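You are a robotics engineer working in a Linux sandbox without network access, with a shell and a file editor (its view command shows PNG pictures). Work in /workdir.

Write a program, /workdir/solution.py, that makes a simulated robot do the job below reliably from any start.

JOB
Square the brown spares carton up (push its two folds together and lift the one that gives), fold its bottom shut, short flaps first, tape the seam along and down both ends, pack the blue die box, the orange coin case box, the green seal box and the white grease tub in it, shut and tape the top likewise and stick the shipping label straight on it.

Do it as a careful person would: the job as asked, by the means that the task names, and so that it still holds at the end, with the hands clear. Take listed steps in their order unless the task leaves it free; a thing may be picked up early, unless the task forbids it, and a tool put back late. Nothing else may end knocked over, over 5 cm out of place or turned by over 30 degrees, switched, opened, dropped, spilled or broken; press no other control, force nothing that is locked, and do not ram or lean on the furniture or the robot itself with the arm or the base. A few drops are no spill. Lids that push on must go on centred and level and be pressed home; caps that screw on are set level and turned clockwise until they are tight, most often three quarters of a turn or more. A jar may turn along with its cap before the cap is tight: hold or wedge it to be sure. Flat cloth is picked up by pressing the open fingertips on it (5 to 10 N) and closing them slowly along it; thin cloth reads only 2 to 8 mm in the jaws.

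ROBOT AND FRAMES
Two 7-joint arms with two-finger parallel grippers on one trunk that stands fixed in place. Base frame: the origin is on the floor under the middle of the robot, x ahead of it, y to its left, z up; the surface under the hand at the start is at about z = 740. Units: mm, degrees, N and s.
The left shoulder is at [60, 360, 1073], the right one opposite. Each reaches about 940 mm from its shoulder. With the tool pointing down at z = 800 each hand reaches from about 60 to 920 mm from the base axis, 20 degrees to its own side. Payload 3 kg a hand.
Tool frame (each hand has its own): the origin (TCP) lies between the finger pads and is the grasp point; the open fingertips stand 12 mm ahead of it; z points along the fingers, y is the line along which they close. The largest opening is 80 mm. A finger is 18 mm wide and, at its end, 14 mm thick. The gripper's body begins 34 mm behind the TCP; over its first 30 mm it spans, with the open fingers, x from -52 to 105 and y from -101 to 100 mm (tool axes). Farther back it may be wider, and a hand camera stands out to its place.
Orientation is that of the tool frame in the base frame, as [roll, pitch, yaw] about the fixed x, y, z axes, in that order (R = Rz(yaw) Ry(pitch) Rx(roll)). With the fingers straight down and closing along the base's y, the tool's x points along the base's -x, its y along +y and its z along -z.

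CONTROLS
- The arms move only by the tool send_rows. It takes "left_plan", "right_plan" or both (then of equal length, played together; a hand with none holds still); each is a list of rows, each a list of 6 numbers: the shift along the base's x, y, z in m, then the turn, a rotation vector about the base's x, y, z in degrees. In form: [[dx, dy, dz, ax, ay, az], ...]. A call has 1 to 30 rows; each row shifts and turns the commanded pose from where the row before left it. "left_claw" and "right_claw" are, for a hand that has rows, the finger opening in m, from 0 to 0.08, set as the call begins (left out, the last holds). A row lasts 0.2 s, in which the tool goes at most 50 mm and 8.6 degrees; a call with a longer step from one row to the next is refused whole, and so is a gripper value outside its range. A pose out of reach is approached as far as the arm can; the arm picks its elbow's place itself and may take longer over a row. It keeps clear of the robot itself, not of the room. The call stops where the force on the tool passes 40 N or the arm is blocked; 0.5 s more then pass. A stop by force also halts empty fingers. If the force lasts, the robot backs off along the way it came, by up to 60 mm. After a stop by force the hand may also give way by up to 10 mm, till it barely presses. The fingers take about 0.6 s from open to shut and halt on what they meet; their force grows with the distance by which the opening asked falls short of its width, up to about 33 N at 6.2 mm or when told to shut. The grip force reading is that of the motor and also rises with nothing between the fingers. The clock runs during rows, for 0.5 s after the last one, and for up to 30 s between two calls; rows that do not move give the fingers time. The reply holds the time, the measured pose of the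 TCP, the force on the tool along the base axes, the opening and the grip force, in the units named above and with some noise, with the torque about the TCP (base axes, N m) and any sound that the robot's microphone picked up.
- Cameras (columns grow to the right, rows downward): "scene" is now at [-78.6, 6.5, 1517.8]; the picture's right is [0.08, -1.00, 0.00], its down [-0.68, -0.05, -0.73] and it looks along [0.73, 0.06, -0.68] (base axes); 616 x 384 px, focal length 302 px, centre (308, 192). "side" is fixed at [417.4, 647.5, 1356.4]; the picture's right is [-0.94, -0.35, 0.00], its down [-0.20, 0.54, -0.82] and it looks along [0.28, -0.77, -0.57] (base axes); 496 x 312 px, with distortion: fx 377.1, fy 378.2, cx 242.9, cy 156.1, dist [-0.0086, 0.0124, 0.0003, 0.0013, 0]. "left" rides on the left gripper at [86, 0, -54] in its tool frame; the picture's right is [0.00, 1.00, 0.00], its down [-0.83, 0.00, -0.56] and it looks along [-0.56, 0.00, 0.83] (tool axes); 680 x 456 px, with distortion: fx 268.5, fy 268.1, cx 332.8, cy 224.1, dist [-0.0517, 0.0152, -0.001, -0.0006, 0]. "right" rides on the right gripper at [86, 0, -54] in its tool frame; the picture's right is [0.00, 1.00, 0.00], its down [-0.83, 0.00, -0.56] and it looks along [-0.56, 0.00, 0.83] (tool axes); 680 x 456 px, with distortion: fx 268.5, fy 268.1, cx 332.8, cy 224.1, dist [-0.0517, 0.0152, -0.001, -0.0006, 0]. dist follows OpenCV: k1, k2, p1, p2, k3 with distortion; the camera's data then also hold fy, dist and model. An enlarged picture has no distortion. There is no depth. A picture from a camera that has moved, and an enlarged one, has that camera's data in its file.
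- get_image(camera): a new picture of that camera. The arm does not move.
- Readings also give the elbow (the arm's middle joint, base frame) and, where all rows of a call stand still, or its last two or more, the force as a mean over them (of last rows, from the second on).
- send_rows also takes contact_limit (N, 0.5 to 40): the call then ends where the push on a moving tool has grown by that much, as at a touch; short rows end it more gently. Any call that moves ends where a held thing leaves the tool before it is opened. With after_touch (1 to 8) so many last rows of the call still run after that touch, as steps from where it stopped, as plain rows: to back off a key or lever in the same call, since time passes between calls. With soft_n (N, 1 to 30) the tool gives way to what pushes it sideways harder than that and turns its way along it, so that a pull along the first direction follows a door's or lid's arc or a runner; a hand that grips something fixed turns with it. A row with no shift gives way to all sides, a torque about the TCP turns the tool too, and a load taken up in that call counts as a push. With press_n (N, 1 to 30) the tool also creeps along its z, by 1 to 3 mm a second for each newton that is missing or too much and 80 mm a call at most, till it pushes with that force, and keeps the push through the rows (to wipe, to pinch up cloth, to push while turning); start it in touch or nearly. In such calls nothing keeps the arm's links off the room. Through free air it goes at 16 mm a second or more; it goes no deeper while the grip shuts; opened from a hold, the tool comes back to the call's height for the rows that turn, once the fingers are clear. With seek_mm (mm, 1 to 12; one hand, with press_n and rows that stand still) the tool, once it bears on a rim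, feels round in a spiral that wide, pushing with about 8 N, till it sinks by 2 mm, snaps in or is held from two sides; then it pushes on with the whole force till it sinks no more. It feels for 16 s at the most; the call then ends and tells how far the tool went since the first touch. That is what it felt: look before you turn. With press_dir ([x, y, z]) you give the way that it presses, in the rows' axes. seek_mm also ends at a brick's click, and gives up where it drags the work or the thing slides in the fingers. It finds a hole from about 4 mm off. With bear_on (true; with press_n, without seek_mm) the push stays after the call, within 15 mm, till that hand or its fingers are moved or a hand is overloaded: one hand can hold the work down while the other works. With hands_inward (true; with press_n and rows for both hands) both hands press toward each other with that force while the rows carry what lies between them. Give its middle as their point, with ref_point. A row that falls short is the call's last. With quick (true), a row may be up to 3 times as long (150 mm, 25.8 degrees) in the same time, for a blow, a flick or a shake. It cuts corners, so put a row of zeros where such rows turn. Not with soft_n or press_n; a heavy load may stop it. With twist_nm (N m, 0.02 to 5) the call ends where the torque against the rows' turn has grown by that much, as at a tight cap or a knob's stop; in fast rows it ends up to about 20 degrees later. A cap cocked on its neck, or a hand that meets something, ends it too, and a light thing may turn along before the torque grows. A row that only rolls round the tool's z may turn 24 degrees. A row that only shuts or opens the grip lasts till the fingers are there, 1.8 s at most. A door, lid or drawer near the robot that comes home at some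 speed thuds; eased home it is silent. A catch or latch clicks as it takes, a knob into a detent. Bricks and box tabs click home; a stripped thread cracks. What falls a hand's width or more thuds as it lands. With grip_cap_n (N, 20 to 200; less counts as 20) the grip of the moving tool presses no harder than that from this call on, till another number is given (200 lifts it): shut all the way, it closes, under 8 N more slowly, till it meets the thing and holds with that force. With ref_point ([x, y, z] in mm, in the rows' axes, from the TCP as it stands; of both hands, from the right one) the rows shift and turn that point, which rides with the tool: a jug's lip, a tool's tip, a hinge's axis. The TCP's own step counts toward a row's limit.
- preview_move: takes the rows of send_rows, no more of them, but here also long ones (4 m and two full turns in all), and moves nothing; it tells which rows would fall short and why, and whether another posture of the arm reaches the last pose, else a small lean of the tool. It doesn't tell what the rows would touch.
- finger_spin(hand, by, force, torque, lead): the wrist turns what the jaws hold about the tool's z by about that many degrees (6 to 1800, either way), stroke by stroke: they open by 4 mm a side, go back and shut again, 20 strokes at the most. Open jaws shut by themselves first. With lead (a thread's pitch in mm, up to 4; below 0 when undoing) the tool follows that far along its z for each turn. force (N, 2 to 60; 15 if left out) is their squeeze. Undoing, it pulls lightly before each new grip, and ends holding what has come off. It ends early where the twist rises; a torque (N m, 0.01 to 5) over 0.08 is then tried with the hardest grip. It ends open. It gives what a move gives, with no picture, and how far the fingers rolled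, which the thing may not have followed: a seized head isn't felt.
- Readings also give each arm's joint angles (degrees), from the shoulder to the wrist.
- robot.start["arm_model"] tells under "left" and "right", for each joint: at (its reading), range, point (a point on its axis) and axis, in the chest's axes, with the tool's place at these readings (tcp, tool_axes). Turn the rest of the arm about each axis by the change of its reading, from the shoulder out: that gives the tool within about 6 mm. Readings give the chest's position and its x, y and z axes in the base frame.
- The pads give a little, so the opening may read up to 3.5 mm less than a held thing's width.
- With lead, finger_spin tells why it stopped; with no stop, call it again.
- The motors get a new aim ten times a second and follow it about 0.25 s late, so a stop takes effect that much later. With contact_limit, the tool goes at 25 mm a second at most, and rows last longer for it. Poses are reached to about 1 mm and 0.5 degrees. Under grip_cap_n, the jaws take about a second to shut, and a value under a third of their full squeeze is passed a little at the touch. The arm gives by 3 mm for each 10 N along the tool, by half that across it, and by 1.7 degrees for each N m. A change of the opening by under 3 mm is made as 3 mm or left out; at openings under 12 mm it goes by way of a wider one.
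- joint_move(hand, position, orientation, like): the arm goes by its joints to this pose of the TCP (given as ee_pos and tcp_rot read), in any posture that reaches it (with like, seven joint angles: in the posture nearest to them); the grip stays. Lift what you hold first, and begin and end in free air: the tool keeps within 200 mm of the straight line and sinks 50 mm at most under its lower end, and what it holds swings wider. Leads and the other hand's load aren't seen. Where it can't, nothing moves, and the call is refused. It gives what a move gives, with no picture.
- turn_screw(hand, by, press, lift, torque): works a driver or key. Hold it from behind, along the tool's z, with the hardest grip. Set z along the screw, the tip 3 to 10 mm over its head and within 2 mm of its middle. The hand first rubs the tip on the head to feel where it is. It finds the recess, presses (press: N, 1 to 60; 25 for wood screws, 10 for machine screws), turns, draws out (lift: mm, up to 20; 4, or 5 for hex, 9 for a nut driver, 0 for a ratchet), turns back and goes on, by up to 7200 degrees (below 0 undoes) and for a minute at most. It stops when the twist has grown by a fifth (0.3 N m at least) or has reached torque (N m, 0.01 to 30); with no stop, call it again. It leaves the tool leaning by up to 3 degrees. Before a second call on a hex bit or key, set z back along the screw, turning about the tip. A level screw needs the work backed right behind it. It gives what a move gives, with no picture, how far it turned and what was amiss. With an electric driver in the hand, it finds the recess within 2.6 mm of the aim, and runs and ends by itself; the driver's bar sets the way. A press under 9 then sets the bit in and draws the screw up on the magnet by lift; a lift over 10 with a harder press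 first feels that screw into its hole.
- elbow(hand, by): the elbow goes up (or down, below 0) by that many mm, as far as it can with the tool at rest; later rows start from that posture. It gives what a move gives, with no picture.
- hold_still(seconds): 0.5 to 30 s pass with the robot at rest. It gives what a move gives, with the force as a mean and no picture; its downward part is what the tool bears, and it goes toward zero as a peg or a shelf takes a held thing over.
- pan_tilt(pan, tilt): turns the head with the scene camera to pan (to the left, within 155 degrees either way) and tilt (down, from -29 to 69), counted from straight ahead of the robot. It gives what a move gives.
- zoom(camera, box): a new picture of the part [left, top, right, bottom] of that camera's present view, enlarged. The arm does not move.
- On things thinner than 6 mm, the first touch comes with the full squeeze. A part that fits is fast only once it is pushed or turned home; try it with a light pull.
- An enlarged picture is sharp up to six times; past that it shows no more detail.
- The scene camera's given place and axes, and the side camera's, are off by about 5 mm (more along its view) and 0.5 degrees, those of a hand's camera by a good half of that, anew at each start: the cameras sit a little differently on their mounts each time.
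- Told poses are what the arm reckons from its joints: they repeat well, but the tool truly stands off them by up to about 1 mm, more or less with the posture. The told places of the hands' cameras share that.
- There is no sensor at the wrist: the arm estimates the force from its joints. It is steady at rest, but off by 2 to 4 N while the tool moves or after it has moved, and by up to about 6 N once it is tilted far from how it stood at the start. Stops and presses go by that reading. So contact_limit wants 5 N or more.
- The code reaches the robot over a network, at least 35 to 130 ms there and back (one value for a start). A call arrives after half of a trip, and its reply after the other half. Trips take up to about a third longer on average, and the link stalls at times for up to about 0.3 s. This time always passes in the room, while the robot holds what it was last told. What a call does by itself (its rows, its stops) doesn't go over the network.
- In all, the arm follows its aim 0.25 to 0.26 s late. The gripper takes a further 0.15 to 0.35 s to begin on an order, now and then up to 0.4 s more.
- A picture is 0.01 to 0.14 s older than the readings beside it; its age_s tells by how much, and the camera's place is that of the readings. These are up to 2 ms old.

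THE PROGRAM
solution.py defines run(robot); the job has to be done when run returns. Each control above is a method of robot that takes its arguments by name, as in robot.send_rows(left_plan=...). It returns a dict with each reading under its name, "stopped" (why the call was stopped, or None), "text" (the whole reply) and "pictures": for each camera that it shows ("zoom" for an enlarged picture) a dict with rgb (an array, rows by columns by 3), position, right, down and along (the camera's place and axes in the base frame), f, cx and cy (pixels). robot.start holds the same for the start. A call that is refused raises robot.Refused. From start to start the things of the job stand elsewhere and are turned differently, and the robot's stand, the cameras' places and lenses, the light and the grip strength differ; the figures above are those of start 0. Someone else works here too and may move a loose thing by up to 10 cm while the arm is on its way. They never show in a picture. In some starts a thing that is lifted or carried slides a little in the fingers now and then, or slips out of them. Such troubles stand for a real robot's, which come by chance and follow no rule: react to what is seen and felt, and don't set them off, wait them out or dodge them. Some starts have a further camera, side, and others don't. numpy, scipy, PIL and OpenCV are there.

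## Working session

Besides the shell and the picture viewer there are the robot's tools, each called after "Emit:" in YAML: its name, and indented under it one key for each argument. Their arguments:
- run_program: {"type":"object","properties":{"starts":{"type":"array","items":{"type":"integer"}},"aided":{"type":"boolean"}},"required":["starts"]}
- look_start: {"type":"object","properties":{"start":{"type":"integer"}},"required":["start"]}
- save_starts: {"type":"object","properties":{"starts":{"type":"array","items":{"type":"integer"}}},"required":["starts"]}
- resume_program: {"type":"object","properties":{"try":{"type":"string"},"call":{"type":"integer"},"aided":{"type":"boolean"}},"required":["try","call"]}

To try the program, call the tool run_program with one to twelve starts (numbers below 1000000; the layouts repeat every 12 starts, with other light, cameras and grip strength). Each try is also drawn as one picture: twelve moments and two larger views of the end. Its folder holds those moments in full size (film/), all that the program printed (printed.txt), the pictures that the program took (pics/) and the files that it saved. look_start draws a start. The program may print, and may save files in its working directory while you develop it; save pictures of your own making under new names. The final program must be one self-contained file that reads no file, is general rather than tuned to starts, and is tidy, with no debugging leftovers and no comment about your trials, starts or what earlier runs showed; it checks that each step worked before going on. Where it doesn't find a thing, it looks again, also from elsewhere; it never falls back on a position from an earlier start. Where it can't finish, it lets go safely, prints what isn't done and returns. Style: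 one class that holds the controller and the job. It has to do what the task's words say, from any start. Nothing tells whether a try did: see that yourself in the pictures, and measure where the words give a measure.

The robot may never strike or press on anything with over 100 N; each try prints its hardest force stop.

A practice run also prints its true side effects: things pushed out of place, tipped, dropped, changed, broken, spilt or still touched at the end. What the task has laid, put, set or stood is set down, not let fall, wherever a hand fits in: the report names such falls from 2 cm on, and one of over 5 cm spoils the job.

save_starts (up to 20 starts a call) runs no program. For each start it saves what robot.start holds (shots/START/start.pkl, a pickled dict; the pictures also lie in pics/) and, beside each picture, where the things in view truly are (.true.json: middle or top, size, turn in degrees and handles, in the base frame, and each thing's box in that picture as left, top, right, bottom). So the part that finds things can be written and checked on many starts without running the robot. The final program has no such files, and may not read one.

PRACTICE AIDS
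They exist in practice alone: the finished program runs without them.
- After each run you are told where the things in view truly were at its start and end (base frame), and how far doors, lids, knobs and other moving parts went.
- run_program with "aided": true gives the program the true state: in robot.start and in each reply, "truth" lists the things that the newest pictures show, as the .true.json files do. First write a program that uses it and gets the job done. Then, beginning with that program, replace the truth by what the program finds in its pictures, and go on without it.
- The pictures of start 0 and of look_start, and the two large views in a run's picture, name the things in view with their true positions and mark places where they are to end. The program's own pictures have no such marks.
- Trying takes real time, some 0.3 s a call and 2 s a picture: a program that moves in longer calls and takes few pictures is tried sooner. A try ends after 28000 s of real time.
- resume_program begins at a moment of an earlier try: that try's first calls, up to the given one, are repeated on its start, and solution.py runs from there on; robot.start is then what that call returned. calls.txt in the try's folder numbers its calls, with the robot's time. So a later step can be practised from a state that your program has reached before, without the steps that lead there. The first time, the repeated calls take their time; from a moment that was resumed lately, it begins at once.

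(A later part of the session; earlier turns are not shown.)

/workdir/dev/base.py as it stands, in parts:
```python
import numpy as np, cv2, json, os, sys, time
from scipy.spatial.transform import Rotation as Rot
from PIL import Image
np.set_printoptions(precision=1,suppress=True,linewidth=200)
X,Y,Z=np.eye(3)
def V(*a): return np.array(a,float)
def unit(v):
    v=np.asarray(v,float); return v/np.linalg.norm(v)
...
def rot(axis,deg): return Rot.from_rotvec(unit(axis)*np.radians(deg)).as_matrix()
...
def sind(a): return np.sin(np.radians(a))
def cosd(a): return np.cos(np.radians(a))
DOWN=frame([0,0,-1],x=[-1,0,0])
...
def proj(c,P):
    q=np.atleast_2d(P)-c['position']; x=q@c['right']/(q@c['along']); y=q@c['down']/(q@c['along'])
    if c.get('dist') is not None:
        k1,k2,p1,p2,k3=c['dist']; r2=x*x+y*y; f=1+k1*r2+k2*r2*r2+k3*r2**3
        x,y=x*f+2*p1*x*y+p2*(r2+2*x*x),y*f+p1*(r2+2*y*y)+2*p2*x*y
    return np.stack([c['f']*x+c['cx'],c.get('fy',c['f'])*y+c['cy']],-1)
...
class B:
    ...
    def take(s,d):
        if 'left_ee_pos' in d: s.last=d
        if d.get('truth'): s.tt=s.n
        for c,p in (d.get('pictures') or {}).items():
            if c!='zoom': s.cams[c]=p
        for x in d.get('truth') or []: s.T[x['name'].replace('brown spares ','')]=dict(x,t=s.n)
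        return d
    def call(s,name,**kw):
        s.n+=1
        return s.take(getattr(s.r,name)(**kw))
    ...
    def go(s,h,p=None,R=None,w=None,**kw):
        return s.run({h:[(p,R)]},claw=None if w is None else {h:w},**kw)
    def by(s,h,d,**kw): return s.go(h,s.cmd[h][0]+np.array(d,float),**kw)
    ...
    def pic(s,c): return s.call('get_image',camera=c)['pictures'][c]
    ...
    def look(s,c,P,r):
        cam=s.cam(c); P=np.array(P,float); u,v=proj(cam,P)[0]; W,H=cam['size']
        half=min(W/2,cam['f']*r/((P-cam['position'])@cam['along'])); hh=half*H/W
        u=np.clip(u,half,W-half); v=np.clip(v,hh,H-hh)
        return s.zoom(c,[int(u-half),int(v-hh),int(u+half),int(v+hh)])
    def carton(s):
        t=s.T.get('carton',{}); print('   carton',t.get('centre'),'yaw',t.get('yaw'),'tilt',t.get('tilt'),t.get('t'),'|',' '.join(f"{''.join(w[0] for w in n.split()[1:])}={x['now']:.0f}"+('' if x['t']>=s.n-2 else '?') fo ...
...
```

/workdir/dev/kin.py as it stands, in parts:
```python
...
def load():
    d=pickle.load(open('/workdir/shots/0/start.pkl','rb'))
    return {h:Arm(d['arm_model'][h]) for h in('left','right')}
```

View /tmp/m1.png

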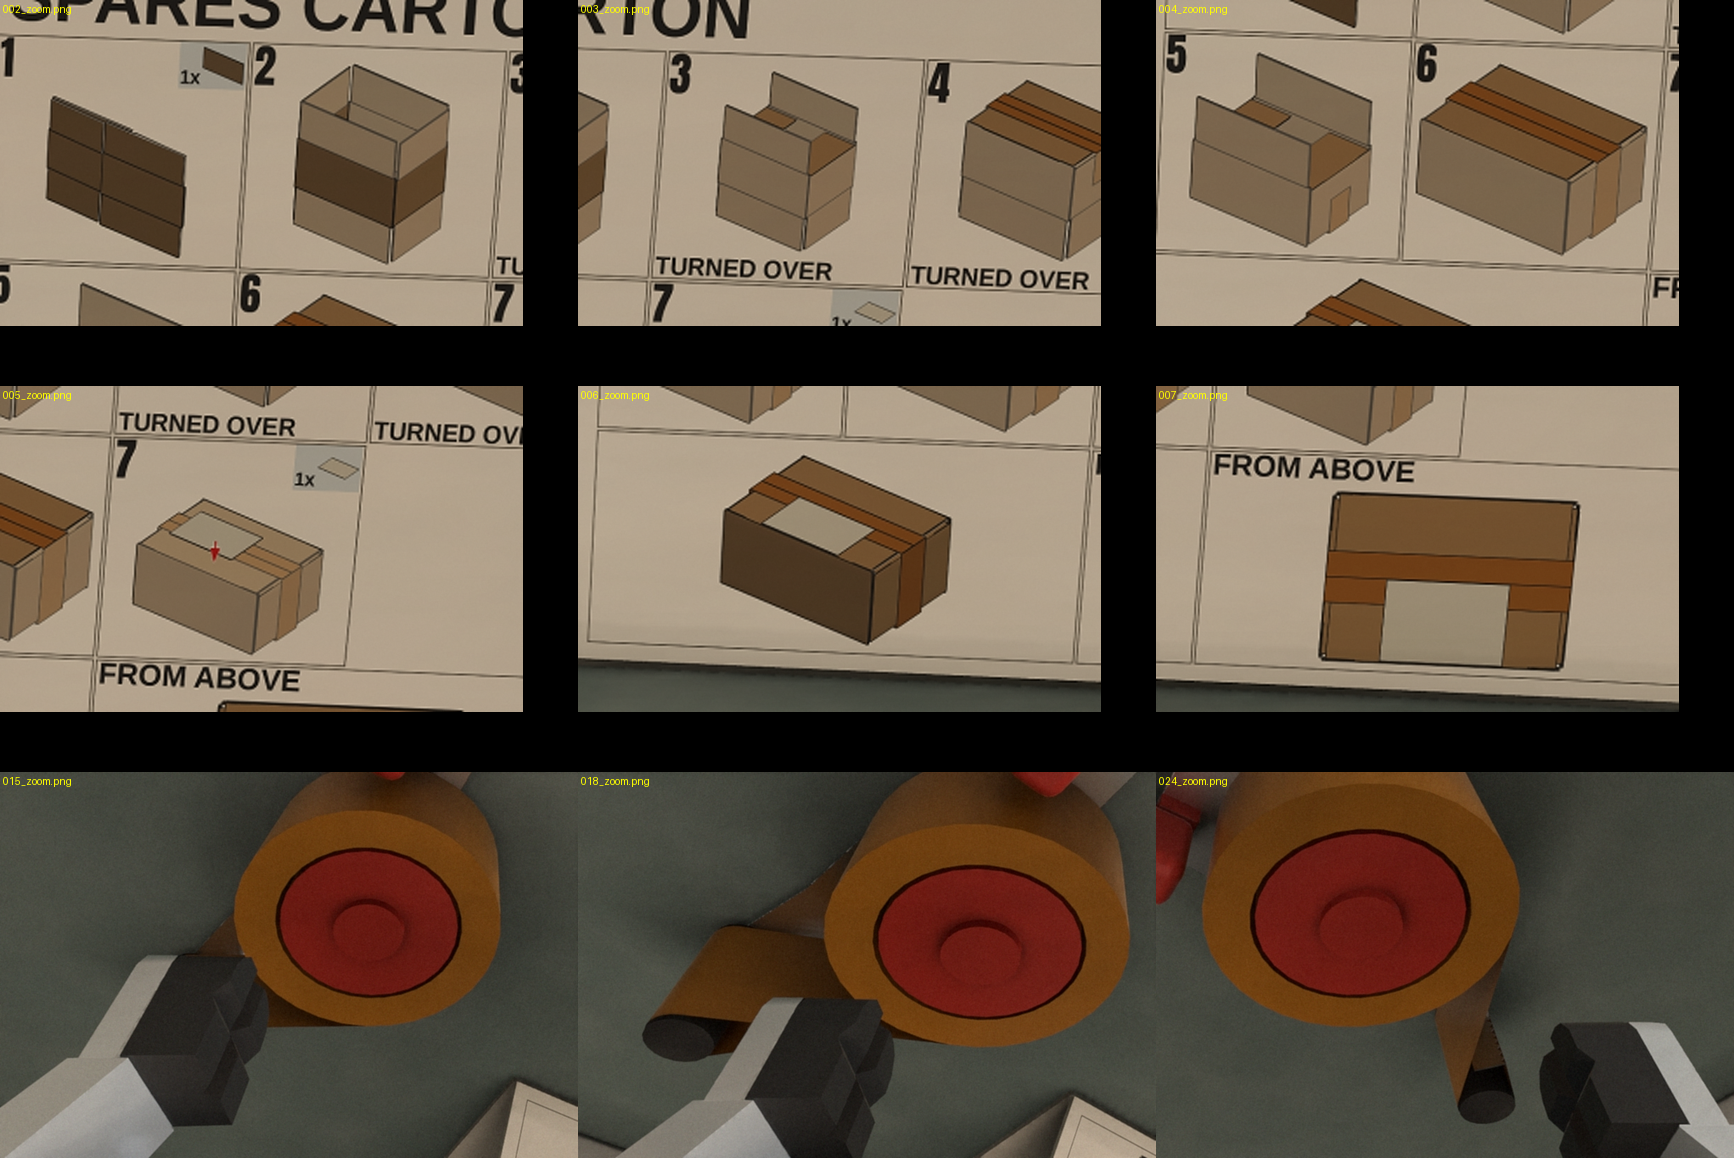

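View /tmp/m.png

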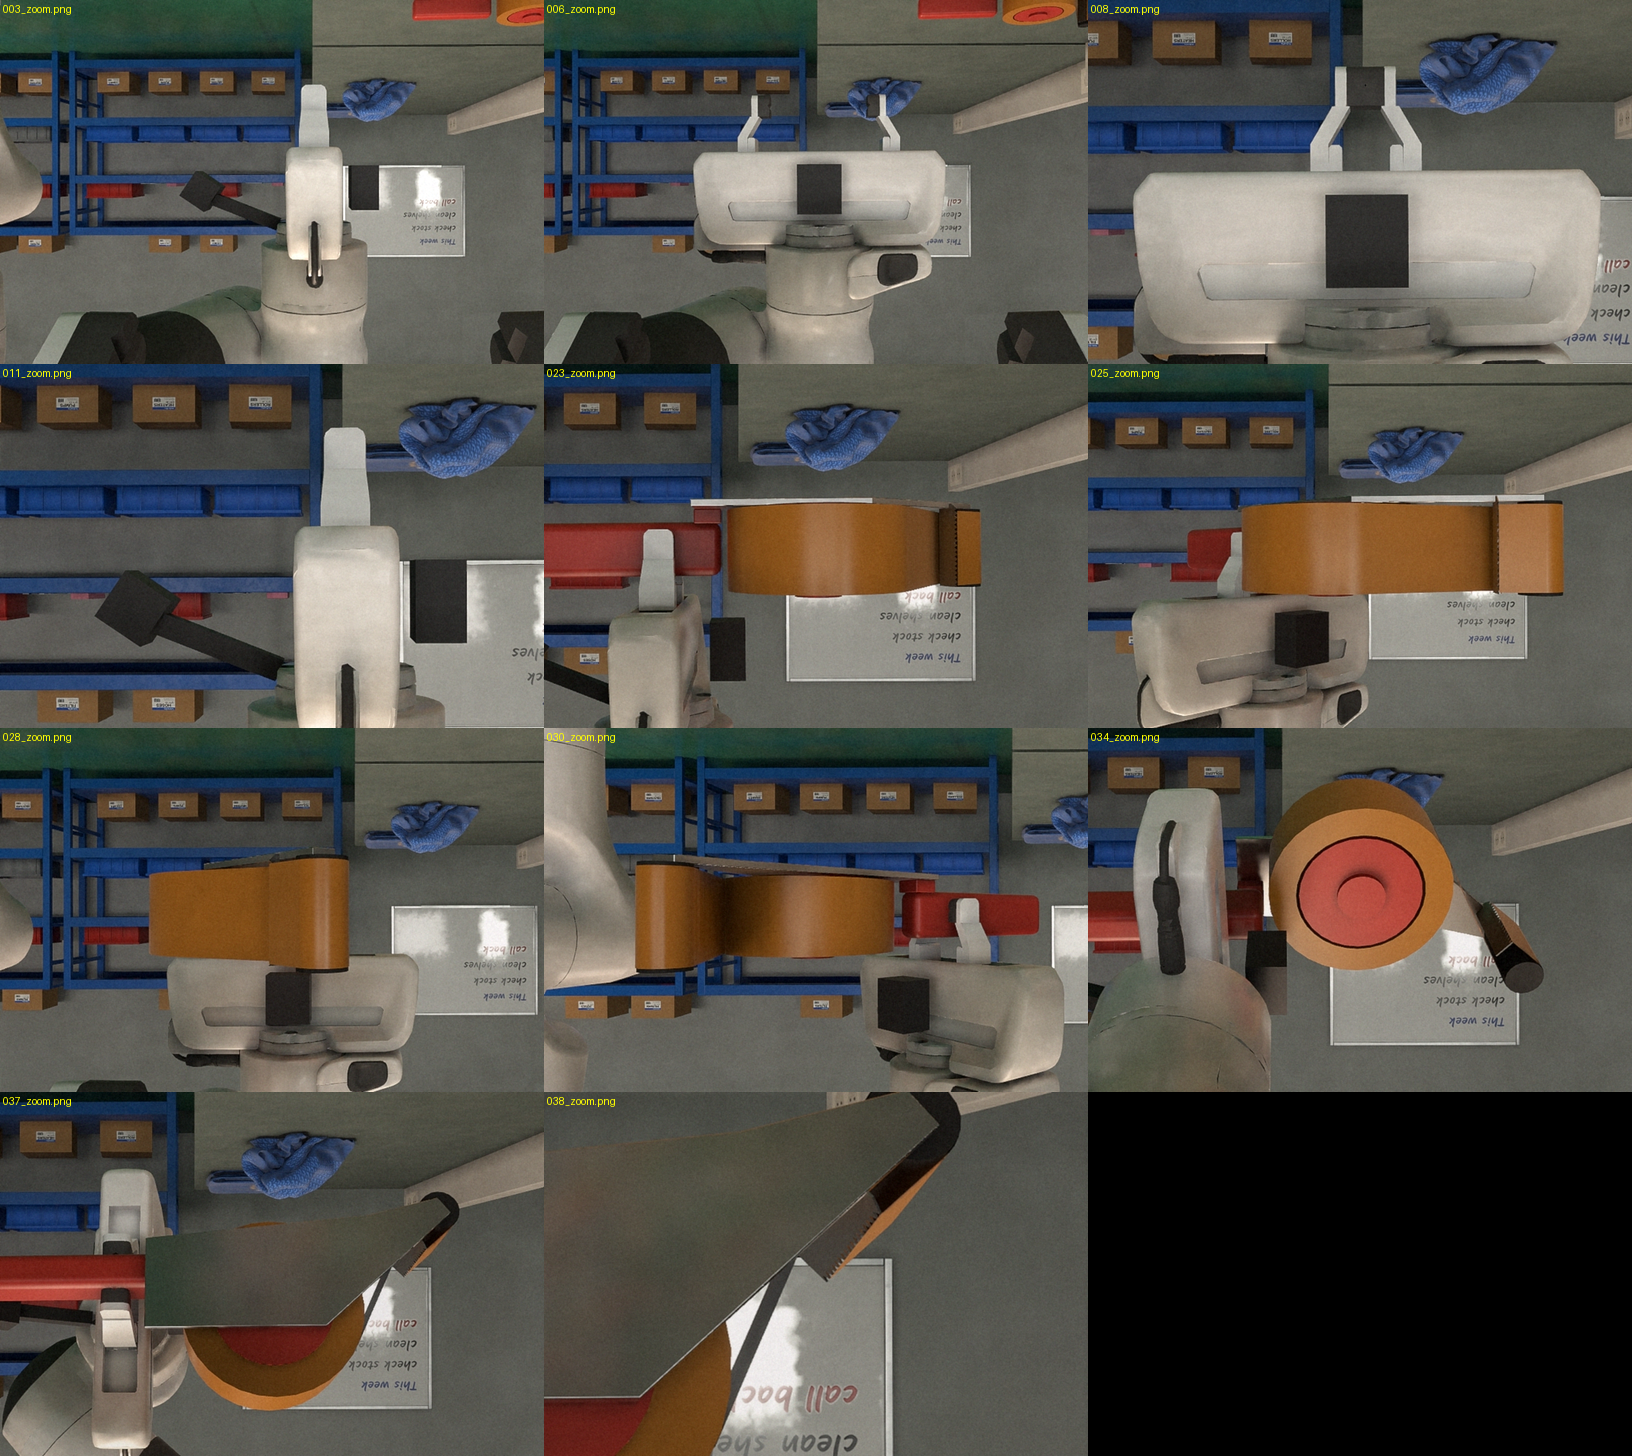

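```bash
cd /workdir/dev; cat > sq.py <<'E'
def tand(a): return np.tan(np.radians(a))
class Sq:
    def __init__(s,b):
        s.b=b; t=b.T['carton']; s.c=V(*t['centre'][:2],740); s.yaw=t['yaw']; s.u=V(cosd(s.yaw),sind(s.yaw),0); s.v=np.cross(Z,s.u)
        s.t=14; s.RR=rot(s.v,s.t)@rot(Z,s.yaw+90)@DOWN; s.H=s.c+s.u*110+Z*3.4
    def right(s,a,push=0,down=0):
        u=s.u; K=s.H+150*(u*cosd(a)+Z*sind(a)); dz=np.interp(a,[30,75],[-4.2,-15.6])
        du=max(dz*tand(s.t),dz/tand(a)+3.4/sind(a)); d=unit(K-(s.H-220*u))
        return K+Z*(dz-down)+u*du-d*push-s.RR@V(0,-40,12),s.RR
    def left(s,a,push=0):
        tl=np.interp(a,[15,60],[3,27]); R=rot(s.v,-tl)@rot(Z,s.yaw)@DOWN
        p=s.c-s.u*(110-push)-R@V(-9,0,9); p[2]=741.2+12*cosd(tl)+7*sind(tl)
        return p,R
    def open(s):
        b=s.b; pl,RL=s.left(2,-8); pr,RR=s.right(2,-8)
        b.run({'left':[(pl+50*Z,RL)],'right':[(pr+50*Z,RR)]},claw={'left':0,'right':80})
        b.run({'left':[(pl,RL)],'right':[(pr,RR)]},step=8)
        b.run({'left':[s.left(2,8)],'right':[s.right(2,8)]},step=2,hold=2); b.pic('scene'); b.carton()
        for a in (8,15,25,45,60,70,80):
            F=np.interp(a,[8,15,25,45,80],[8,7,5,4,2])
            b.run({'left':[s.left(a,F)],'right':[s.right(a,F,np.interp(a,[60,80],[0,7]))]},step=5,dstep=3,hold=2); b.pic('scene'); b.carton()
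        b.by('left',-s.u*30+Z*5,step=10); b.by('left',-s.u*150+Z*150-s.v*100); b.pic('scene'); b.carton()
    def bend(s,a0,a1):
        b=s.b
        b.run({'right':[s.right(a,0,np.interp(a,[80,120],[7,3])) for a in np.arange(a0,a1+1,5)]},step=14,hold=2); b.pic('scene'); b.carton()
    def back(s,a1,a0):
        b=s.b
        b.run({'right':[s.right(a,0,0) for a in np.arange(a1,a0-1,-5)]},step=14,hold=2); b.pic('scene'); b.carton()
E
cat > e1.py <<'E'
def run(robot):
    b=B(robot); q=Sq(b); q.open()
    q.bend(80,100); q.bend(100,120); b.look('scene',q.c+Z*50,300); q.back(120,55)
    q.bend(55,135); q.back(135,60)
    q.bend(60,150); b.look('scene',q.c+Z*50,300); q.back(150,70)
    b.by('right',q.u*30+Z*40); b.pic('scene'); b.carton(); b.call('hold_still',seconds=20); b.look('scene',q.c+Z*50,300); b.carton()
E
./mk sq.py e1.py
```

```text
(no output)
```

Emit:
run_program:
  starts: [0]
  aided: true

```text
start 0: the program ran to its end; ended at 72 s after 41 calls; force stops 0; side effects: none; picture: runs/014_start0/film.png
truly, at the start (base frame, mm): brown spares carton middle [731.0, -161.0, 742.0], turned -105.0 degrees; blue die box middle [618.0, 131.0, 760.0], turned -73.0 degrees; brown spares carton inside top [688.0, -149.0, 818.0], turned -105.0 degrees; orange coin case box middle [624.0, 32.0, 757.0], turned -41.0 degrees; green seal box middle [724.0, 100.0, 752.0], turned -23.0 degrees; white grease tub middle [645.0, 223.0, 759.0], turned 169.0 degrees; shipping label middle [839.0, 260.0, 815.0], turned -95.0 degrees; brown spares carton back bottom flap middle [607.0, -283.0, 751.0], turned to 0.0 degrees (shut 90.0, open 0.0); brown spares carton back wall middle [693.0, -306.0, 751.0], turned to 178.0 degrees (shut 90.0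, open 0.0); brown spares carton right bottom flap middle [602.0, -318.0, 744.0], turned to -0.0 degrees (shut 90.0, open 0.0); brown spares carton front bottom flap middle [645.0, -138.0, 742.0], turned to 0.0 degrees (shut 90.0, open 0.0); brown spares carton left bottom flap middle [658.0, -105.0, 748.0], turned to 0.0 degrees (shut 90.0, open 0.0); brown spares carton left wall middle [740.0, -127.0, 748.0], turned to 2.0 degrees (shut 90.0, open 0.0); brown spares carton back top flap middle [779.0, -328.0, 751.0], turned to 0.0 degrees (shut 90.0, open 0.0); brown spares carton front top flap middle [817.0, -183.0, 742.0], turned to 0.0 degrees (shut 90.0, open 0.0); brown spares carton left top flap middle [822.0, -148.0, 748.0], turned to 0.0 degrees (shut 90.0, open 0.0)
truly, at the end (base frame, mm): brown spares carton middle [731.0, -162.0, 742.0], turned -105.0 degrees; blue die box middle [618.0, 131.0, 760.0], turned -73.0 degrees; brown spares carton inside top [688.0, -150.0, 818.0], turned -105.0 degrees; orange coin case box middle [624.0, 32.0, 757.0], turned -41.0 degrees; green seal box middle [724.0, 100.0, 752.0], turned -23.0 degrees; white grease tub middle [645.0, 223.0, 759.0], turned 169.0 degrees; shipping label middle [839.0, 260.0, 815.0], turned -95.0 degrees; brown spares carton back wall middle [692.0, -307.0, 751.0], turned to 178.0 degrees (shut 90.0, open 0.0); brown spares carton back bottom flap middle [607.0, -284.0, 751.0], turned to 0.0 degrees (shut 90.0, open 0.0); brown spares carton back top flap middle [778.0, -330.0, 751.0], turned to 0.0 degrees (shut 90.0, open 0.0); brown spares carton right bottom flap middle [601.0, -319.0, 744.0], turned to -0.0 degrees (shut 90.0, open 0.0); label feeder middle [865.0, 257.0, 777.0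], turned -95.0 degrees; brown spares carton front bottom flap middle [645.0, -139.0, 742.0], turned to 0.0 degrees (shut 90.0, open 0.0); brown spares carton front top flap middle [817.0, -185.0, 742.0], turned to 0.0 degrees (shut 90.0, open 0.0); brown spares carton left wall middle [740.0, -128.0, 748.0], turned to 2.0 degrees (shut 90.0, open 0.0); brown spares carton left bottom flap middle [658.0, -106.0, 748.0], turned to 0.0 degrees (shut 90.0, open 0.0)
truly, parts that move: brown spares carton back bottom flap turns from 90 (shut) to 0 (open) degrees: 0 at the start, 0 to 0 on the way, 0 at the end; brown spares carton back wall turns from 90 (shut) to 0 (open) degrees: 178 at the start, 178 to 178 on the way, 178 at the end; brown spares carton right bottom flap turns from 90 (shut) to 0 (open) degrees: -0 at the start, -0 to -0 on the way, -0 at the end; brown spares carton front bottom flap turns from 90 (shut) to 0 (open) degrees: 0 at the start, 0 to 0 on the way, 0 at the end; brown spares carton left bottom flap turns from 90 (shut) to 0 (open) degrees: 0 at the start, 0 to 0 on the way, 0 at the end; brown spares carton left wall turns from 90 (shut) to 0 (open) degrees: 2 at the start, 2 to 2 on the way, 2 at the end; brown spares carton back top flap turns from 90 (shut) to 0 (open) degrees: 0 at the start, 0 to 0 on the way, 0 at the end; brown spares carton front top flap turns from 90 (shut) to 0 (open) degrees: 0 at the start, 0 to 0 on the way, 0 at the end
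-0.2  0.   0.2] w80.0
   carton [731.0, -162.0, 742.0] yaw -105.0 tilt 0 14 | bbf=0 fbf=0 lbf=0 rbf=-0 btf=0 ftf=0 ltf=0 bw=178 lw=2
#15 l [761.9 -45.3 755.5] e[-0.   0.2  0.4] a0.3 F[-0.9  0.   2.3] w0.0 r [ 699.3 -279.7  886.3] e[-0.2 -1.3 -0.4] a0.3 F[-0.2 -0.3 -0.4] w80.0
   carton [731.0, -162.0, 742.0] yaw -105.0 tilt 0 16 | bbf=0 fbf=0 lbf=0 rbf=-0 btf=0 ftf=0 ltf=0 bw=178 lw=2
#17 l [761.8 -45.2 755.2] e[-0.3 -0.2  0.1] a0.3 F[0.  1.  2.1] w0.0 r [ 705.3 -258.2  888.5] e[-0.  -1.5 -0.3] a0.3 F[-1.3 -0.1  1.1] w80.0
   carton [731.0, -162.0, 742.0] yaw -105.0 tilt 0 18 | bbf=0 fbf=0 lbf=0 rbf=-0 btf=0 ftf=0 ltf=0 bw=178 lw=2
#19 l [769.1 -16.5 759.8] e[-0.8 -0.5 -0.3] a0.3 F[-0.6 -0.2  2.7] w0.0
#20 l [710.2 154.9 909.8] e[-1.9  0.1 -0.3] a0.3 F[1.7 2.  2.2] w0.0
   carton [731.0, -162.0, 742.0] yaw -105.0 tilt 0 21 | bbf=0 fbf=0 lbf=0 rbf=-0 btf=0 ftf=0 ltf=0 bw=178 lw=2
#22 r [ 717.  -214.8  891.3] e[ 0.  -1.4 -0.5] a0.3 F[-0.1  0.4  2. ] w80.0
   carton [731.0, -162.0, 742.0] yaw -105.0 tilt 0 23 | bbf=0 fbf=0 lbf=0 rbf=-0 btf=0 ftf=0 ltf=0 bw=178 lw=2
#24 r [ 727.7 -173.9  875.3] e[-0.2 -1.3 -0.7] a0.3 F[-1.5  0.6  1.8] w80.0
   carton [731.0, -162.0, 742.0] yaw -105.0 tilt 0 25 | bbf=0 fbf=0 lbf=0 rbf=-0 btf=0 ftf=0 ltf=0 bw=178 lw=2
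#27 r [ 690.2 -314.5  876.9] e[-0.  -1.4 -0.2] a0.3 F[-1.1  1.8  1.5] w80.0
   carton [731.0, -162.0, 742.0] yaw -105.0 tilt 0 28 | bbf=0 fbf=0 lbf=0 rbf=-0 btf=0 ftf=0 ltf=0 bw=178 lw=2
#29 r [ 733.8 -151.3  852.2] e[-0.2 -1.5  0. ] a0.3 F[-0.4  0.9  0.9] w80.0
   carton [731.0, -162.0, 742.0] yaw -105.0 tilt 0 30 | bbf=0 fbf=0 lbf=0 rbf=-0 btf=0 ftf=0 ltf=0 bw=178 lw=2
#31 r [ 692.7 -303.2  882.3] e[-0.5 -1.  -0.5] a0.3 F[-0.5  1.7  1. ] w80.0
   carton [731.0, -162.0, 742.0] yaw -105.0 tilt 0 32 | bbf=0 fbf=0 lbf=0 rbf=-0 btf=0 ftf=0 ltf=0 bw=178 lw=2
#33 r [ 736.3 -141.2  820.8] e[-0.4 -1.4 -0.3] a0.3 F[-0.3 -0.2  1. ] w80.0
   carton [731.0, -162.0, 742.0] yaw -105.0 tilt 0 34 | bbf=0 fbf=0 lbf=0 rbf=-0 btf=0 ftf=0 ltf=0 bw=178 lw=2
#36 r [ 698.6 -281.8  890.6] e[-0.4 -1.2 -0.7] a0.3 F[-0.2  2.1 -0.6] w80.0
   carton [731.0, -162.0, 742.0] yaw -105.0 tilt 0 37 | bbf=0 fbf=0 lbf=0 rbf=-0 btf=0 ftf=0 ltf=0 bw=178 lw=2
#38 r [ 690.6 -311.7  930.6] e[-0.6 -2.1 -0.7] a0.3 F[ 0.8  1.4 -0.1] w80.0
   carton [731.0, -162.0, 742.0] yaw -105.0 tilt 0 39 | bbf=0 fbf=0 lbf=0 rbf=-0 btf=0 ftf=0 ltf=0 bw=178 lw=2
   carton [731.0, -162.0, 742.0] yaw -105.0 tilt 0 41 | bbf=0 fbf=0 lbf=0 rbf=-0 btf=0 ftf=0 ltf=0? bw=178 lw=2
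```

```bash
cd /workdir/dev; ./pr 14; echo; ./pr 40 /workdir/runs/010_start0
```

```text
#1 l [762.6 -37.8 804.5] e[-1.4  0.1  1. ] a0.2 F[-1.7  2.7  1.9] w0.0 r [ 671.4 -384.2  816. ] e[ 0.2 -0.1  0.1] a0.3 F[0.  0.  1.3] w80.0
   !! ['left hand out of reach, approached as far as the arm can: row 2 (row 2: the arm is stretched; short by 8.0 mm and 0.0 degrees)']
#2 l [761.6 -36.6 796.5] e[0. 0. 0.] a0.0 F[0.8 0.8 3.1] w0.0 r [ 671.4 -384.1  801.7] e[0. 0. 0.] a0.0 F[0.2 0.5 1.5] w80.0
   !! ['left hand out of reach, approached as far as the arm can: row 7 (row 7: the arm is stretched; short by 4.0 mm and 0.0 degrees)']
#3 l [759.2 -39.9 786.5] e[0. 0. 0.] a0.0 F[-0.8  2.1  2.3] w0.0 r [ 672.7 -379.8  791.4] e[0. 0. 0.] a0.0 F[-0.7  0.1  1.9] w80.0
   carton [731.0, -161.0, 742.0] yaw -105.0 tilt 0 4 | bbf=0 fbf=0 lbf=0 rbf=-0 btf=0 ftf=0 ltf=0 bw=178 lw=2
   !! ['left hand out of reach, approached as far as the arm can: row 3 (row 3: the arm is stretched; short by 6.0 mm and 0.0 degrees)']
#5 l [757.  -41.7 778. ] e[0. 0. 0.] a0.0 F[-1.7  3.   1.9] w0.0 r [ 673.8 -374.9  787.3] e[0. 0. 0.] a0.0 F[-1.1  0.3  1.9] w80.0
   carton [731.0, -161.0, 742.0] yaw -105.0 tilt 0 6 | bbf=0 fbf=0 lbf=0 rbf=-0 btf=0 ftf=0 ltf=0 bw=178 lw=2
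   !! ['left hand out of reach, approached as far as the arm can: row 2 (row 2: the arm is stretched; short by 4.0 mm and 0.0 degrees)']
#7 l [756.4 -43.4 773.9] e[0. 0. 0.] a0.0 F[0.4 1.2 2.6] w0.0 r [ 674.6 -371.7  791. ] e[0. 0. 0.] a0.0 F[-0.3 -0.5  1.3] w80.0
   carton [731.0, -161.0, 742.0] yaw -105.0 tilt 0 8 | bbf=0 fbf=0 lbf=0 rbf=-0 btf=0 ftf=0 ltf=0 bw=178 lw=2
   !! ['left hand out of reach, approached as far as the arm can: row 4 (row 4: the arm is stretched; short by 5.0 mm and 1.0 degrees)']
#9 l [756.1 -45.  765.8] e[0. 0. 0.] a0.0 F[-1.2  2.3  2.4] w0.0 r [ 676.5 -363.3  809.2] e[0. 0. 0.] a0.0 F[0.4 0.3 0. ] w80.0

#1 l [759.2 -35.6 804.7] e[0.2 1.4 1.4] a0.3 F[1.2 2.1 0.6] w0.0 r [ 654.3 -426.9  803.6] e[-0.2  0.4  0.1] a0.3 F[-0.4  1.1  1.2] w0.0
#2 l [757.3 -35.5 754.5] e[-1.7  1.5  1.2] a0.2 F[ 0.5  0.9 -0.3] w0.0 r [ 654.5 -427.3  753.3] e[ 0.  -0.  -0.2] a0.4 F[-1.2  1.4  0.1] w0.0
   !! ['left hand out of reach, approached as far as the arm can: row 1 (row 1: the arm is stretched; short by 4.0 mm and 0.0 degrees)']
#3 l [757.4 -35.5 754.5] e[0. 0. 0.] a0.0 F[ 0.4  0.8 -0.3] w0.0 r [ 655.2 -425.1  753.3] e[0. 0. 0.] a0.0 F[-1.1  0.4 -0.4] w0.0
   !! ['left hand out of reach, approached as far as the arm can: row 5 (row 5: the arm is stretched; short by 4.0 mm and 0.0 degrees)']
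#4 l [754.5 -40.2 754. ] e[0. 0. 0.] a0.0 F[2.  6.5 2.9] w0.0 r [ 657.9 -416.4  765.9] e[0. 0. 0.] a0.0 F[-1.9 -4.6 -1. ] w0.0
   carton [732.0, -158.0, 743.0] yaw -105.0 tilt 1 5 | bbf=0 fbf=0 lbf=0 rbf=-0 btf=0 ftf=0 ltf=0 bw=178 lw=2
   !! ['left hand out of reach, approached as far as the arm can: row 5 (row 5: the arm is stretched; short by 3.0 mm and 0.0 degrees)']
#6 l [754.  -40.  753.8] e[0. 0. 0.] a0.0 F[ 1.8 12.5  1.6] w0.0 r [ 657.9 -414.   782.2] e[0. 0. 0.] a0.0 F[ -3.1 -11.4  -0.2] w0.0
   carton [732.0, -158.0, 742.0] yaw -105.0 tilt 0 7 | bbf=0 fbf=0 lbf=0 rbf=-0 btf=0 ftf=0 ltf=0 bw=170 lw=10
#8 l [756.4 -39.6 752.9] e[ 0.6  1.9 -1.2] a0.2 F[ 5.5 17.8  0.9] w0.0 r [ 660.8 -406.4  811.7] e[ 0.2 -1.4  1.5] a0.1 F[ -5.5 -14.    2.1] w0.0
   carton [733.0, -159.0, 742.0] yaw -105.0 tilt 0 9 | bbf=0 fbf=0 lbf=0 rbf=-0 btf=0 ftf=0 ltf=0 bw=158 lw=22
#10 l [756.6 -38.4 753.5] e[ 0.4  1.5 -1. ] a0.4 F[ 1.3 14.9 -0.1] w0.0 r [ 664.6 -393.9  836.8] e[ 0.9 -0.5  4.2] a0.2 F[ -3.8 -13.    4.3] w0.0
   carton [733.0, -159.0, 743.0] yaw -105.0 tilt 1 11 | bbf=0 fbf=0 lbf=0 rbf=-0 btf=0 ftf=0 ltf=0 bw=147 lw=33
#12 l [757.  -37.7 754.5] e[ 0.4  0.7 -0.3] a0.3 F[ 3.1 13.6  0.3] w0.0 r [ 669.  -377.9  857.8] e[1.2 0.3 5.2] a0.3 F[ -3.8 -13.9   8. ] w0.0
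   carton [734.0, -159.0, 744.0] yaw -105.0 tilt 1 13 | bbf=0 fbf=0 lbf=0 rbf=-0 btf=0 ftf=0 ltf=0 bw=136 lw=44 rw=44
#14 l [756.9 -36.6 754.8] e[-0.   0.9 -0.3] a0.6 F[ 1.5 13.2  2.9] w0.0 r [ 677.9 -347.1  883.6] e[2.2 1.5 7.5] a0.5 F[ -3.9 -10.   12.8] w0.0
   carton [734.0, -159.0, 745.0] yaw -105.0 tilt 2 15 | bbf=0 fbf=0 lbf=0 rbf=-0 btf=0 ftf=0? ltf=0 bw=120 lw=61 rw=60
#16 l [756.6 -37.8 754.9] e[-0.4 -0.7 -0.2] a0.6 F[ 1.8 11.   2.1] w0.0 r [ 687.7 -309.8  900.6] e[2.8 4.3 9.8] a0.8 F[-2.2 -4.9 13.2] w0.0
   carton [733.0, -161.0, 746.0] yaw -105.0 tilt 2 17 | bbf=0 fbf=0 lbf=0 rbf=-0 btf=0 ftf=0? ltf=0 bw=102 lw=78 rw=78
#18 l [754.5 -41.9 754.5] e[-2.6 -5.1 -0.6] a1.3 F[2.8 5.  1.9] w0.0 r [ 696.9 -270.8  901.5] e[2.  6.3 5.7] a0.6 F[ 0.  -1.7  8. ] w0.0
   carton [723.0, -194.0, 747.0] yaw -105.0 tilt 3 19 | bbf=0 fbf=0 lbf=0 rbf=-0 btf=0 ftf=0? ltf=0 bw=73 lw=107 rw=107
#21 r [ 670.4 -366.2  896.4] e[1.4 7.5 0.6] a0.5 F[ 0.4  3.2 -0.2] w0.0
   carton [723.0, -191.0, 742.0] yaw -105.0 tilt 0 22 | bbf=0 fbf=0 lbf=0 rbf=-0 btf=0 ftf=0? ltf=0 rtf=-0 bw=133 lw=47 rw=47
   carton [723.0, -191.0, 742.0] yaw -105.0 tilt 0 24 | bbf=0 fbf=0 lbf=0 rbf=-0 btf=0 ftf=0? ltf=0 rtf=-0? bw=134 lw=46 rw=46
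```

```bash
cd /workdir/dev; cat >> sq.py <<'E'
def drag(b,c1,yaw1):
    t=b.T['carton']; c=V(*t['centre'][:2],740); yaw=t['yaw']
    def at(c,yaw,z): return c+V(cosd(yaw),sind(yaw),0)*100+Z*z,rot(Z,yaw+90)@DOWN
    b.go('right',*at(c,yaw,60),w=80); b.go('right',*at(c,yaw,20),step=8,hold=2); 
    b.go('right',*at(V(*c1,740),yaw1,20),step=12,dstep=3,hold=1); b.by('right',Z*50,step=20); b.pic('scene'); b.carton()
E
cat > e1.py <<'E'
def run(robot):
    b=B(robot); b.go('left',[500,300,1050]); drag(b,(680,-190),-90); q=Sq(b); q.open()
    q.bend(80,100); q.bend(100,120); b.look('scene',q.c+Z*50,300); q.back(120,55)
    q.bend(55,135); q.back(135,60)
    q.bend(60,150); b.look('scene',q.c+Z*50,300); q.back(150,70)
    b.by('right',q.u*30+Z*40); b.pic('scene'); b.carton(); b.call('hold_still',seconds=20); b.look('scene',q.c+Z*50,300); b.carton()
E
sed -i 's/drag(b,(680,-190),-90)/drag(b,(670,-165),-95)/' e1.py
python3 - <<'E'
s=open('base.py').read()
s=s.replace("import numpy as np, cv2, json, os, sys, time","import numpy as np, cv2, json, os, sys, time\n_log=open('log.txt','w')\ndef print(*a):\n    _log.write(' '.join(str(x) for x in a)+'\\n'); _log.flush()")
open('base.py','w').write(s)
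E
cat > pr <<'E'
#!/bin/bash
R=${2:-$(ls -d /workdir/runs/*/ | tail -1)}
F=$(find $R -name log.txt | head -1)
head -${1:-200} $F | cut -c1-220
E
./mk sq.py e1.py
```

```text
(no output)
```

Emit:
run_program:
  starts: [0]
  aided: true

```text
start 0: the program ran to its end; ended at 83 s after 47 calls; force stops 1, the hardest at 40 N; side effects: none; picture: runs/015_start0/film.png
truly, at the start (base frame, mm): brown spares carton middle [731.0, -161.0, 742.0], turned -105.0 degrees; blue die box middle [618.0, 131.0, 760.0], turned -73.0 degrees; brown spares carton inside top [688.0, -149.0, 818.0], turned -105.0 degrees; orange coin case box middle [624.0, 32.0, 757.0], turned -41.0 degrees; green seal box middle [724.0, 100.0, 752.0], turned -23.0 degrees; white grease tub middle [645.0, 223.0, 759.0], turned 169.0 degrees; shipping label middle [839.0, 260.0, 815.0], turned -95.0 degrees; brown spares carton back bottom flap middle [607.0, -283.0, 751.0], turned to 0.0 degrees (shut 90.0, open 0.0); brown spares carton back wall middle [693.0, -306.0, 751.0], turned to 178.0 degrees (shut 90.0, open 0.0); brown spares carton right bottom flap middle [602.0, -318.0, 744.0], turned to -0.0 degrees (shut 90.0, open 0.0); brown spares carton front bottom flap middle [645.0, -138.0, 742.0], turned to 0.0 degrees (shut 90.0, open 0.0); brown spares carton left bottom flap middle [658.0, -105.0, 748.0], turned to 0.0 degrees (shut 90.0, open 0.0); brown spares carton left wall middle [740.0, -127.0, 748.0], turned to 2.0 degrees (shut 90.0, open 0.0); brown spares carton back top flap middle [779.0, -328.0, 751.0], turned to 0.0 degrees (shut 90.0, open 0.0); brown spares carton front top flap middle [817.0, -183.0, 742.0], turned to 0.0 degrees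 (shut 90.0, open 0.0); brown spares carton left top flap middle [822.0, -148.0, 748.0], turned to 0.0 degrees (shut 90.0, open 0.0)
truly, at the end (base frame, mm): brown spares carton middle [677.0, -78.0, 742.0], turned -94.0 degrees; blue die box middle [618.0, 131.0, 760.0], turned -73.0 degrees; brown spares carton inside top [632.0, -74.0, 818.0], turned -94.0 degrees; orange coin case box middle [693.0, 75.0, 757.0], turned -42.0 degrees; green seal box middle [729.0, 112.0, 752.0], turned -36.0 degrees; white grease tub middle [645.0, 223.0, 759.0], turned 169.0 degrees; shipping label middle [839.0, 260.0, 815.0], turned -95.0 degrees; brown spares carton back wall middle [666.0, -219.0, 793.0], turned to 161.6 degrees (shut 90.0, open 0.0); brown spares carton right wall middle [663.0, -259.0, 766.0], turned to 18.4 degrees (shut 90.0, open 0.0); brown spares carton back bottom flap middle [577.0, -213.0, 793.0], turned to 0.1 degrees (shut 90.0, open 0.0); brown spares carton back top flap middle [755.0, -226.0, 793.0], turned to 0.1 degrees (shut 90.0, open 0.0); brown spares carton right bottom flap middle [578.0, -252.0, 765.0], turned to -0.0 degrees (shut 90.0, open 0.0); brown spares carton right top flap middle [748.0, -265.0, 765.0], turned to -0.0 degrees (shut 90.0, open 0.0); brown spares carton left bottom flap middle [595.0, -32.0, 769.0], turned to 0.0 degrees (shut 90.0, open 0.0); brown spares carton left wall middle [680.0, -38.0, 769.0], turned to 18.4 degrees (shut 90.0, open 0.0); brown spares carton front bottom flap middle [588.0, -71.0, 742.0], turned to 0.1 degrees (shut 90.0, open 0.0)
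truly, parts that move: brown spares carton back bottom flap turns from 90 (shut) to 0 (open) degrees: 0 at the start, 0 to 0.1 on the way, 0.1 at the end; brown spares carton back wall turns from 90 (shut) to 0 (open) degrees: 178 at the start, 101.8 to 178 on the way, 161.6 at the end; brown spares carton right bottom flap turns from 90 (shut) to 0 (open) degrees: -0 at the start, -0 to -0 on the way, -0 at the end; brown spares carton front bottom flap turns from 90 (shut) to 0 (open) degrees: 0 at the start, 0 to 0.1 on the way, 0.1 at the end; brown spares carton left bottom flap turns from 90 (shut) to 0 (open) degrees: 0 at the start, 0 to 0 on the way, 0 at the end; brown spares carton left wall turns from 90 (shut) to 0 (open) degrees: 2 at the start, 2 to 78.3 on the way, 18.4 at the end; brown spares carton back top flap turns from 90 (shut) to 0 (open) degrees: 0 at the start, 0 to 0.1 on the way, 0.1 at the end; brown spares carton front top flap turns from 90 (shut) to 0 (open) degrees: 0 at the start, 0 to 0.1 on the way, 0.1 at the end
```

```bash
cd /workdir/dev; ./pr
```

```text
#1 l [ 499.5  300.6 1049.6] e[-0.5  0.6 -0.4] a0.2 F[1.2 0.7 2.6] w80.0
#2 r [ 704.8 -257.6  799.7] e[-0.3 -0.  -0.3] a0.1 F[-1.1  1.  -0.1] w80.0
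#3 r [ 705.8 -257.7  765.1] e[ 0.7 -0.1  5.1] a0.3 F[-3.4 -0.8 11. ] w80.0
#4 r [ 663.7 -264.3  765.1] e[2.4 0.3 5.1] a0.4 F[ 3.  -1.1  8.2] w80.0
#5 r [ 660.9 -264.7  810.4] e[-0.4 -0.1  0.4] a0.2 F[0.  2.4 0.2] w80.0
   carton [672.0, -164.0, 742.0] yaw -95.0 tilt 0 6 | bbf=0 fbf=0 lbf=0 rbf=-0 btf=0 ftf=0 ltf=0 bw=178 lw=2
#7 l [684.3 -36.2 804.9] e[1.2 0.8 1.4] a0.1 F[-0.1  0.4  1.3] w0.0 r [ 651.4 -393.5  816. ] e[-0.5  0.6  0.1] a0.3 F[-0.5  1.   0.5] w80.0
#8 l [684. -37. 755.] e[0.9 0.  1.5] a0.1 F[-0.4  2.1  2.1] w0.0 r [ 651.7 -394.3  766. ] e[-0.2 -0.2  0.1] a0.3 F[-0.3  0.9  1.3] w80.0
#9 l [685.2 -45.4 754.2] e[3.5 7.6 0.7] a0.7 F[ 0.  16.5  4.5] w0.0 r [ 652.8 -386.5  767.1] e[-0.5 -8.4  1.5] a0.9 F[ -1.2 -14.6  -0.6] w80.0
   carton [674.0, -164.0, 742.0] yaw -96.0 tilt 0 10 | bbf=0 fbf=0 lbf=0 rbf=-0 btf=0 ftf=0 ltf=0 bw=178 lw=2
#11 l [685.4 -44.9 754.2] e[3.7 8.1 0.7] a0.7 F[ 0.  17.4  4.6] w0.0 r [ 652.4 -385.6  782.1] e[-1.  -8.8  1.2] a1.1 F[ -1.2 -16.4  -1.7] w80.0
   carton [674.0, -164.0, 746.0] yaw -96.0 tilt 2 12 | bbf=0 fbf=0 lbf=0 rbf=-0 btf=0 ftf=0 ltf=0 bw=178 lw=2
#13 l [685.5 -44.3 754.1] e[3.7 7.7 0.6] a0.7 F[ 0.6 17.3  4.2] w0.0 r [ 653.5 -383.8  800.6] e[-0.1 -9.6  2. ] a1.2 F[ -1.6 -17.8   1. ] w80.0
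   carton [675.0, -163.0, 752.0] yaw -96.0 tilt 5 14 | bbf=0 fbf=0 lbf=0 rbf=-0 btf=0 ftf=0 ltf=0 bw=178 lw=2
#15 l [684.9 -40.  753. ] e[ 2.9  9.2 -1.1] a0.7 F[ 0.5 17.6  2. ] w0.0 r [ 654.4 -377.1  825.5] e[ 0.2 -9.7  2.5] a1.2 F[ -1.3 -16.1   0.3] w80.0
   carton [675.0, -159.0, 759.0] yaw -95.0 tilt 9 16 | bbf=0 fbf=0 lbf=0 rbf=-0 btf=0 ftf=0 ltf=0 bw=178 lw=2
#17 l [682.7 -44.9 756.6] e[0.5 2.1 1.8] a1.4 F[1.6 5.4 4.7] w0.0 r [ 657.3 -339.9  864.2] e[ 0.5 -2.2  2.7] a0.5 F[ 0.1 -4.6  2.1] w80.0
   carton [673.0, -168.0, 745.0] yaw -95.0 tilt 1 18 | bbf=0 fbf=0 lbf=0 rbf=-0 btf=0 ftf=0 ltf=0 bw=130 lw=50 rw=50
#19 l [683.9 -45.3 765.4] e[ 1.5  0.2 10.3] a4.6 F[-3.2  1.8 14.6] w0.0 r [ 660.3 -308.9  887.2] e[ 0.8 -2.1  5.6] a2.3 F[-1.  -5.7  8.4] w80.3
   carton [673.0, -170.0, 749.0] yaw -95.0 tilt 4 20 | bbf=0 fbf=0 lbf=0 rbf=-0 btf=0 ftf=0? ltf=0 bw=112 lw=68 rw=68
   !! ['stopped in row 3 (left hand): the force on the tool passed its limit at 40 N (the readings are from after the stop); the commanded pose is now the measured one']
#21 l [686.5 -42.7 767.1] e[0. 0. 0.] a0.0 F[1.8 4.5 4. ] w9.9 r [ 660.8 -302.1  888.7] e[0. 0. 0.] a0.0 F[-0.8 -0.4  1.8] w80.0
   carton [673.0, -163.0, 744.0] yaw -95.0 tilt 1 22 | bbf=0 fbf=0 lbf=0 rbf=-0 btf=0 ftf=0 ltf=0 bw=118 lw=62 rw=62
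#23 l [685.  -43.2 768. ] e[ 2.5  1.2 12.9] a3.2 F[-0.1  7.3 26.4] w0.0 r [ 664.4 -270.5  895.8] e[ 1.  -7.8  7. ] a0.7 F[ -3.8 -15.2  13.6] w80.3
   carton [674.0, -167.0, 742.0] yaw -95.0 tilt 0 24 | bbf=0 fbf=0 lbf=0 rbf=-0 btf=0 ftf=0 ltf=0 bw=102 lw=78 rw=78
#25 l [685.2 -18.1 768.8] e[ 0.1 -3.6  8.7] a2.8 F[-0.2 -3.8 19.6] w0.0
#26 l [596.3 141.7 907.7] e[-2.2 -2.  -2.4] a0.6 F[ 0.5 -0.1  1.5] w0.0
   carton [677.0, -81.0, 742.0] yaw -94.0 tilt 0 27 | bbf=0 fbf=0 lbf=0 rbf=-0 btf=0 ftf=0 ltf=0 bw=152 lw=28 rw=28
#28 r [ 667.  -218.6  891.5] e[-0.3 -0.6 -0.3] a0.2 F[-1.4  0.9  0.4] w80.0
   carton [677.0, -81.0, 742.0] yaw -94.0 tilt 0 29 | bbf=0 fbf=0 lbf=0 rbf=-0 btf=0 ftf=0 ltf=0 bw=152 lw=28 rw=28?
#30 r [ 670.6 -175.6  875.5] e[-0.4  0.4 -0.5] a0.2 F[0.1 0.2 1.2] w80.0
   carton [677.0, -81.0, 742.0] yaw -94.0 tilt 0 31 | bbf=0 fbf=0 lbf=0 rbf=-0 btf=0 ftf=0 ltf=0 bw=152 lw=28 rw=28?
#33 r [ 657.8 -321.1  876.6] e[-0.5 -0.2 -0.5] a0.2 F[0.5 2.1 2.2] w80.0
   carton [677.0, -81.0, 742.0] yaw -94.0 tilt 0 34 | bbf=0 fbf=0 lbf=0 rbf=-0 btf=0 ftf=0 ltf=0 bw=152 lw=28 rw=28?
#35 r [ 672.9 -152.7  852.3] e[-0.1 -0.2  0.1] a0.2 F[0.1 1.6 0.6] w80.0
   carton [677.0, -81.0, 742.0] yaw -94.0 tilt 0 36 | bbf=0 fbf=0 lbf=0 rbf=-0 btf=0 ftf=0 ltf=0 bw=152 lw=28 rw=28?
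#37 r [ 659.2 -309.8  882.3] e[-0.1 -0.2 -0.5] a0.2 F[0.5 2.9 0.5] w80.0
   carton [677.0, -81.0, 742.0] yaw -94.0 tilt 0 38 | bbf=0 fbf=0 lbf=0 rbf=-0 btf=0 ftf=0 ltf=0 bw=152 lw=28 rw=28?
#39 r [ 673.5 -142.2  820.7] e[-0.4 -0.1 -0.4] a0.2 F[1.2 0.7 2.1] w80.0
   carton [677.0, -78.0, 742.0] yaw -94.0 tilt 0 40 | bbf=0 fbf=0 lbf=0 rbf=-0 btf=0 ftf=0 ltf=0 bw=162 lw=18 rw=28?
#42 r [ 661.3 -287.7  891. ] e[ 0.1 -0.4 -0.3] a0.2 F[-0.4  1.2  0. ] w80.0
   carton [677.0, -78.0, 742.0] yaw -94.0 tilt 0 43 | bbf=0 fbf=0 lbf=0 rbf=-0 btf=0 ftf=0 ltf=0 bw=162 lw=18 rw=28?
#44 r [ 658.2 -317.7  930.9] e[-0.4 -0.5 -0.4] a0.2 F[-1.   0.9 -0.4] w80.0
   carton [677.0, -78.0, 742.0] yaw -94.0 tilt 0 45 | bbf=0 fbf=0 lbf=0 rbf=-0 btf=0 ftf=0 ltf=0 bw=162 lw=18 rw=28?
   carton [677.0, -78.0, 742.0] yaw -94.0 tilt 0 47 | bbf=0 fbf=0 lbf=0 rbf=-0 btf=0 ftf=0 ltf=0 bw=162 lw=18 rw=28?
```

```bash
cd /workdir/dev; cat > top.py <<'E'
import pickle,numpy as np,cv2,json
exec(open('base.py').read().split('KNOWN')[0].replace("_log=open('log.txt','w')","_log=sys.stdout"))
ims=[]
for k in range(12):
    d=pickle.load(open(f'/workdir/shots/{k}/start.pkl','rb')); c=d['pictures']['scene']
    xs=np.arange(1150,450,-2.5); ys=np.arange(650,-850,-2.5)
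    P=np.stack(np.broadcast_arrays(xs[:,None],ys[None,:],740.),-1).reshape(-1,3)
    uv=proj(c,P).reshape(len(xs),len(ys),2).astype(np.float32)
    im=cv2.remap(np.asarray(c['rgb']),uv[...,0],uv[...,1],cv2.INTER_CUBIC)
    for x in range(500,1150,100):
        r=int((1150-x)/2.5); im[r,::4]=(255,255,0); cv2.putText(im,str(x),(0,r),0,.3,(255,255,0))
    for y in range(-800,650,200):
        r=int((650-y)/2.5); im[::4,r]=(255,255,0); cv2.putText(im,str(y),(r,275),0,.3,(255,255,0))
    cv2.putText(im,str(k),(570,20),0,.6,(255,255,255)); ims.append(im)
Image.fromarray(np.vstack([np.hstack(ims[i:i+3]) for i in range(0,12,3)])).save('/tmp/m.png')
E
python3 top.py
```

```text
(no output)
```

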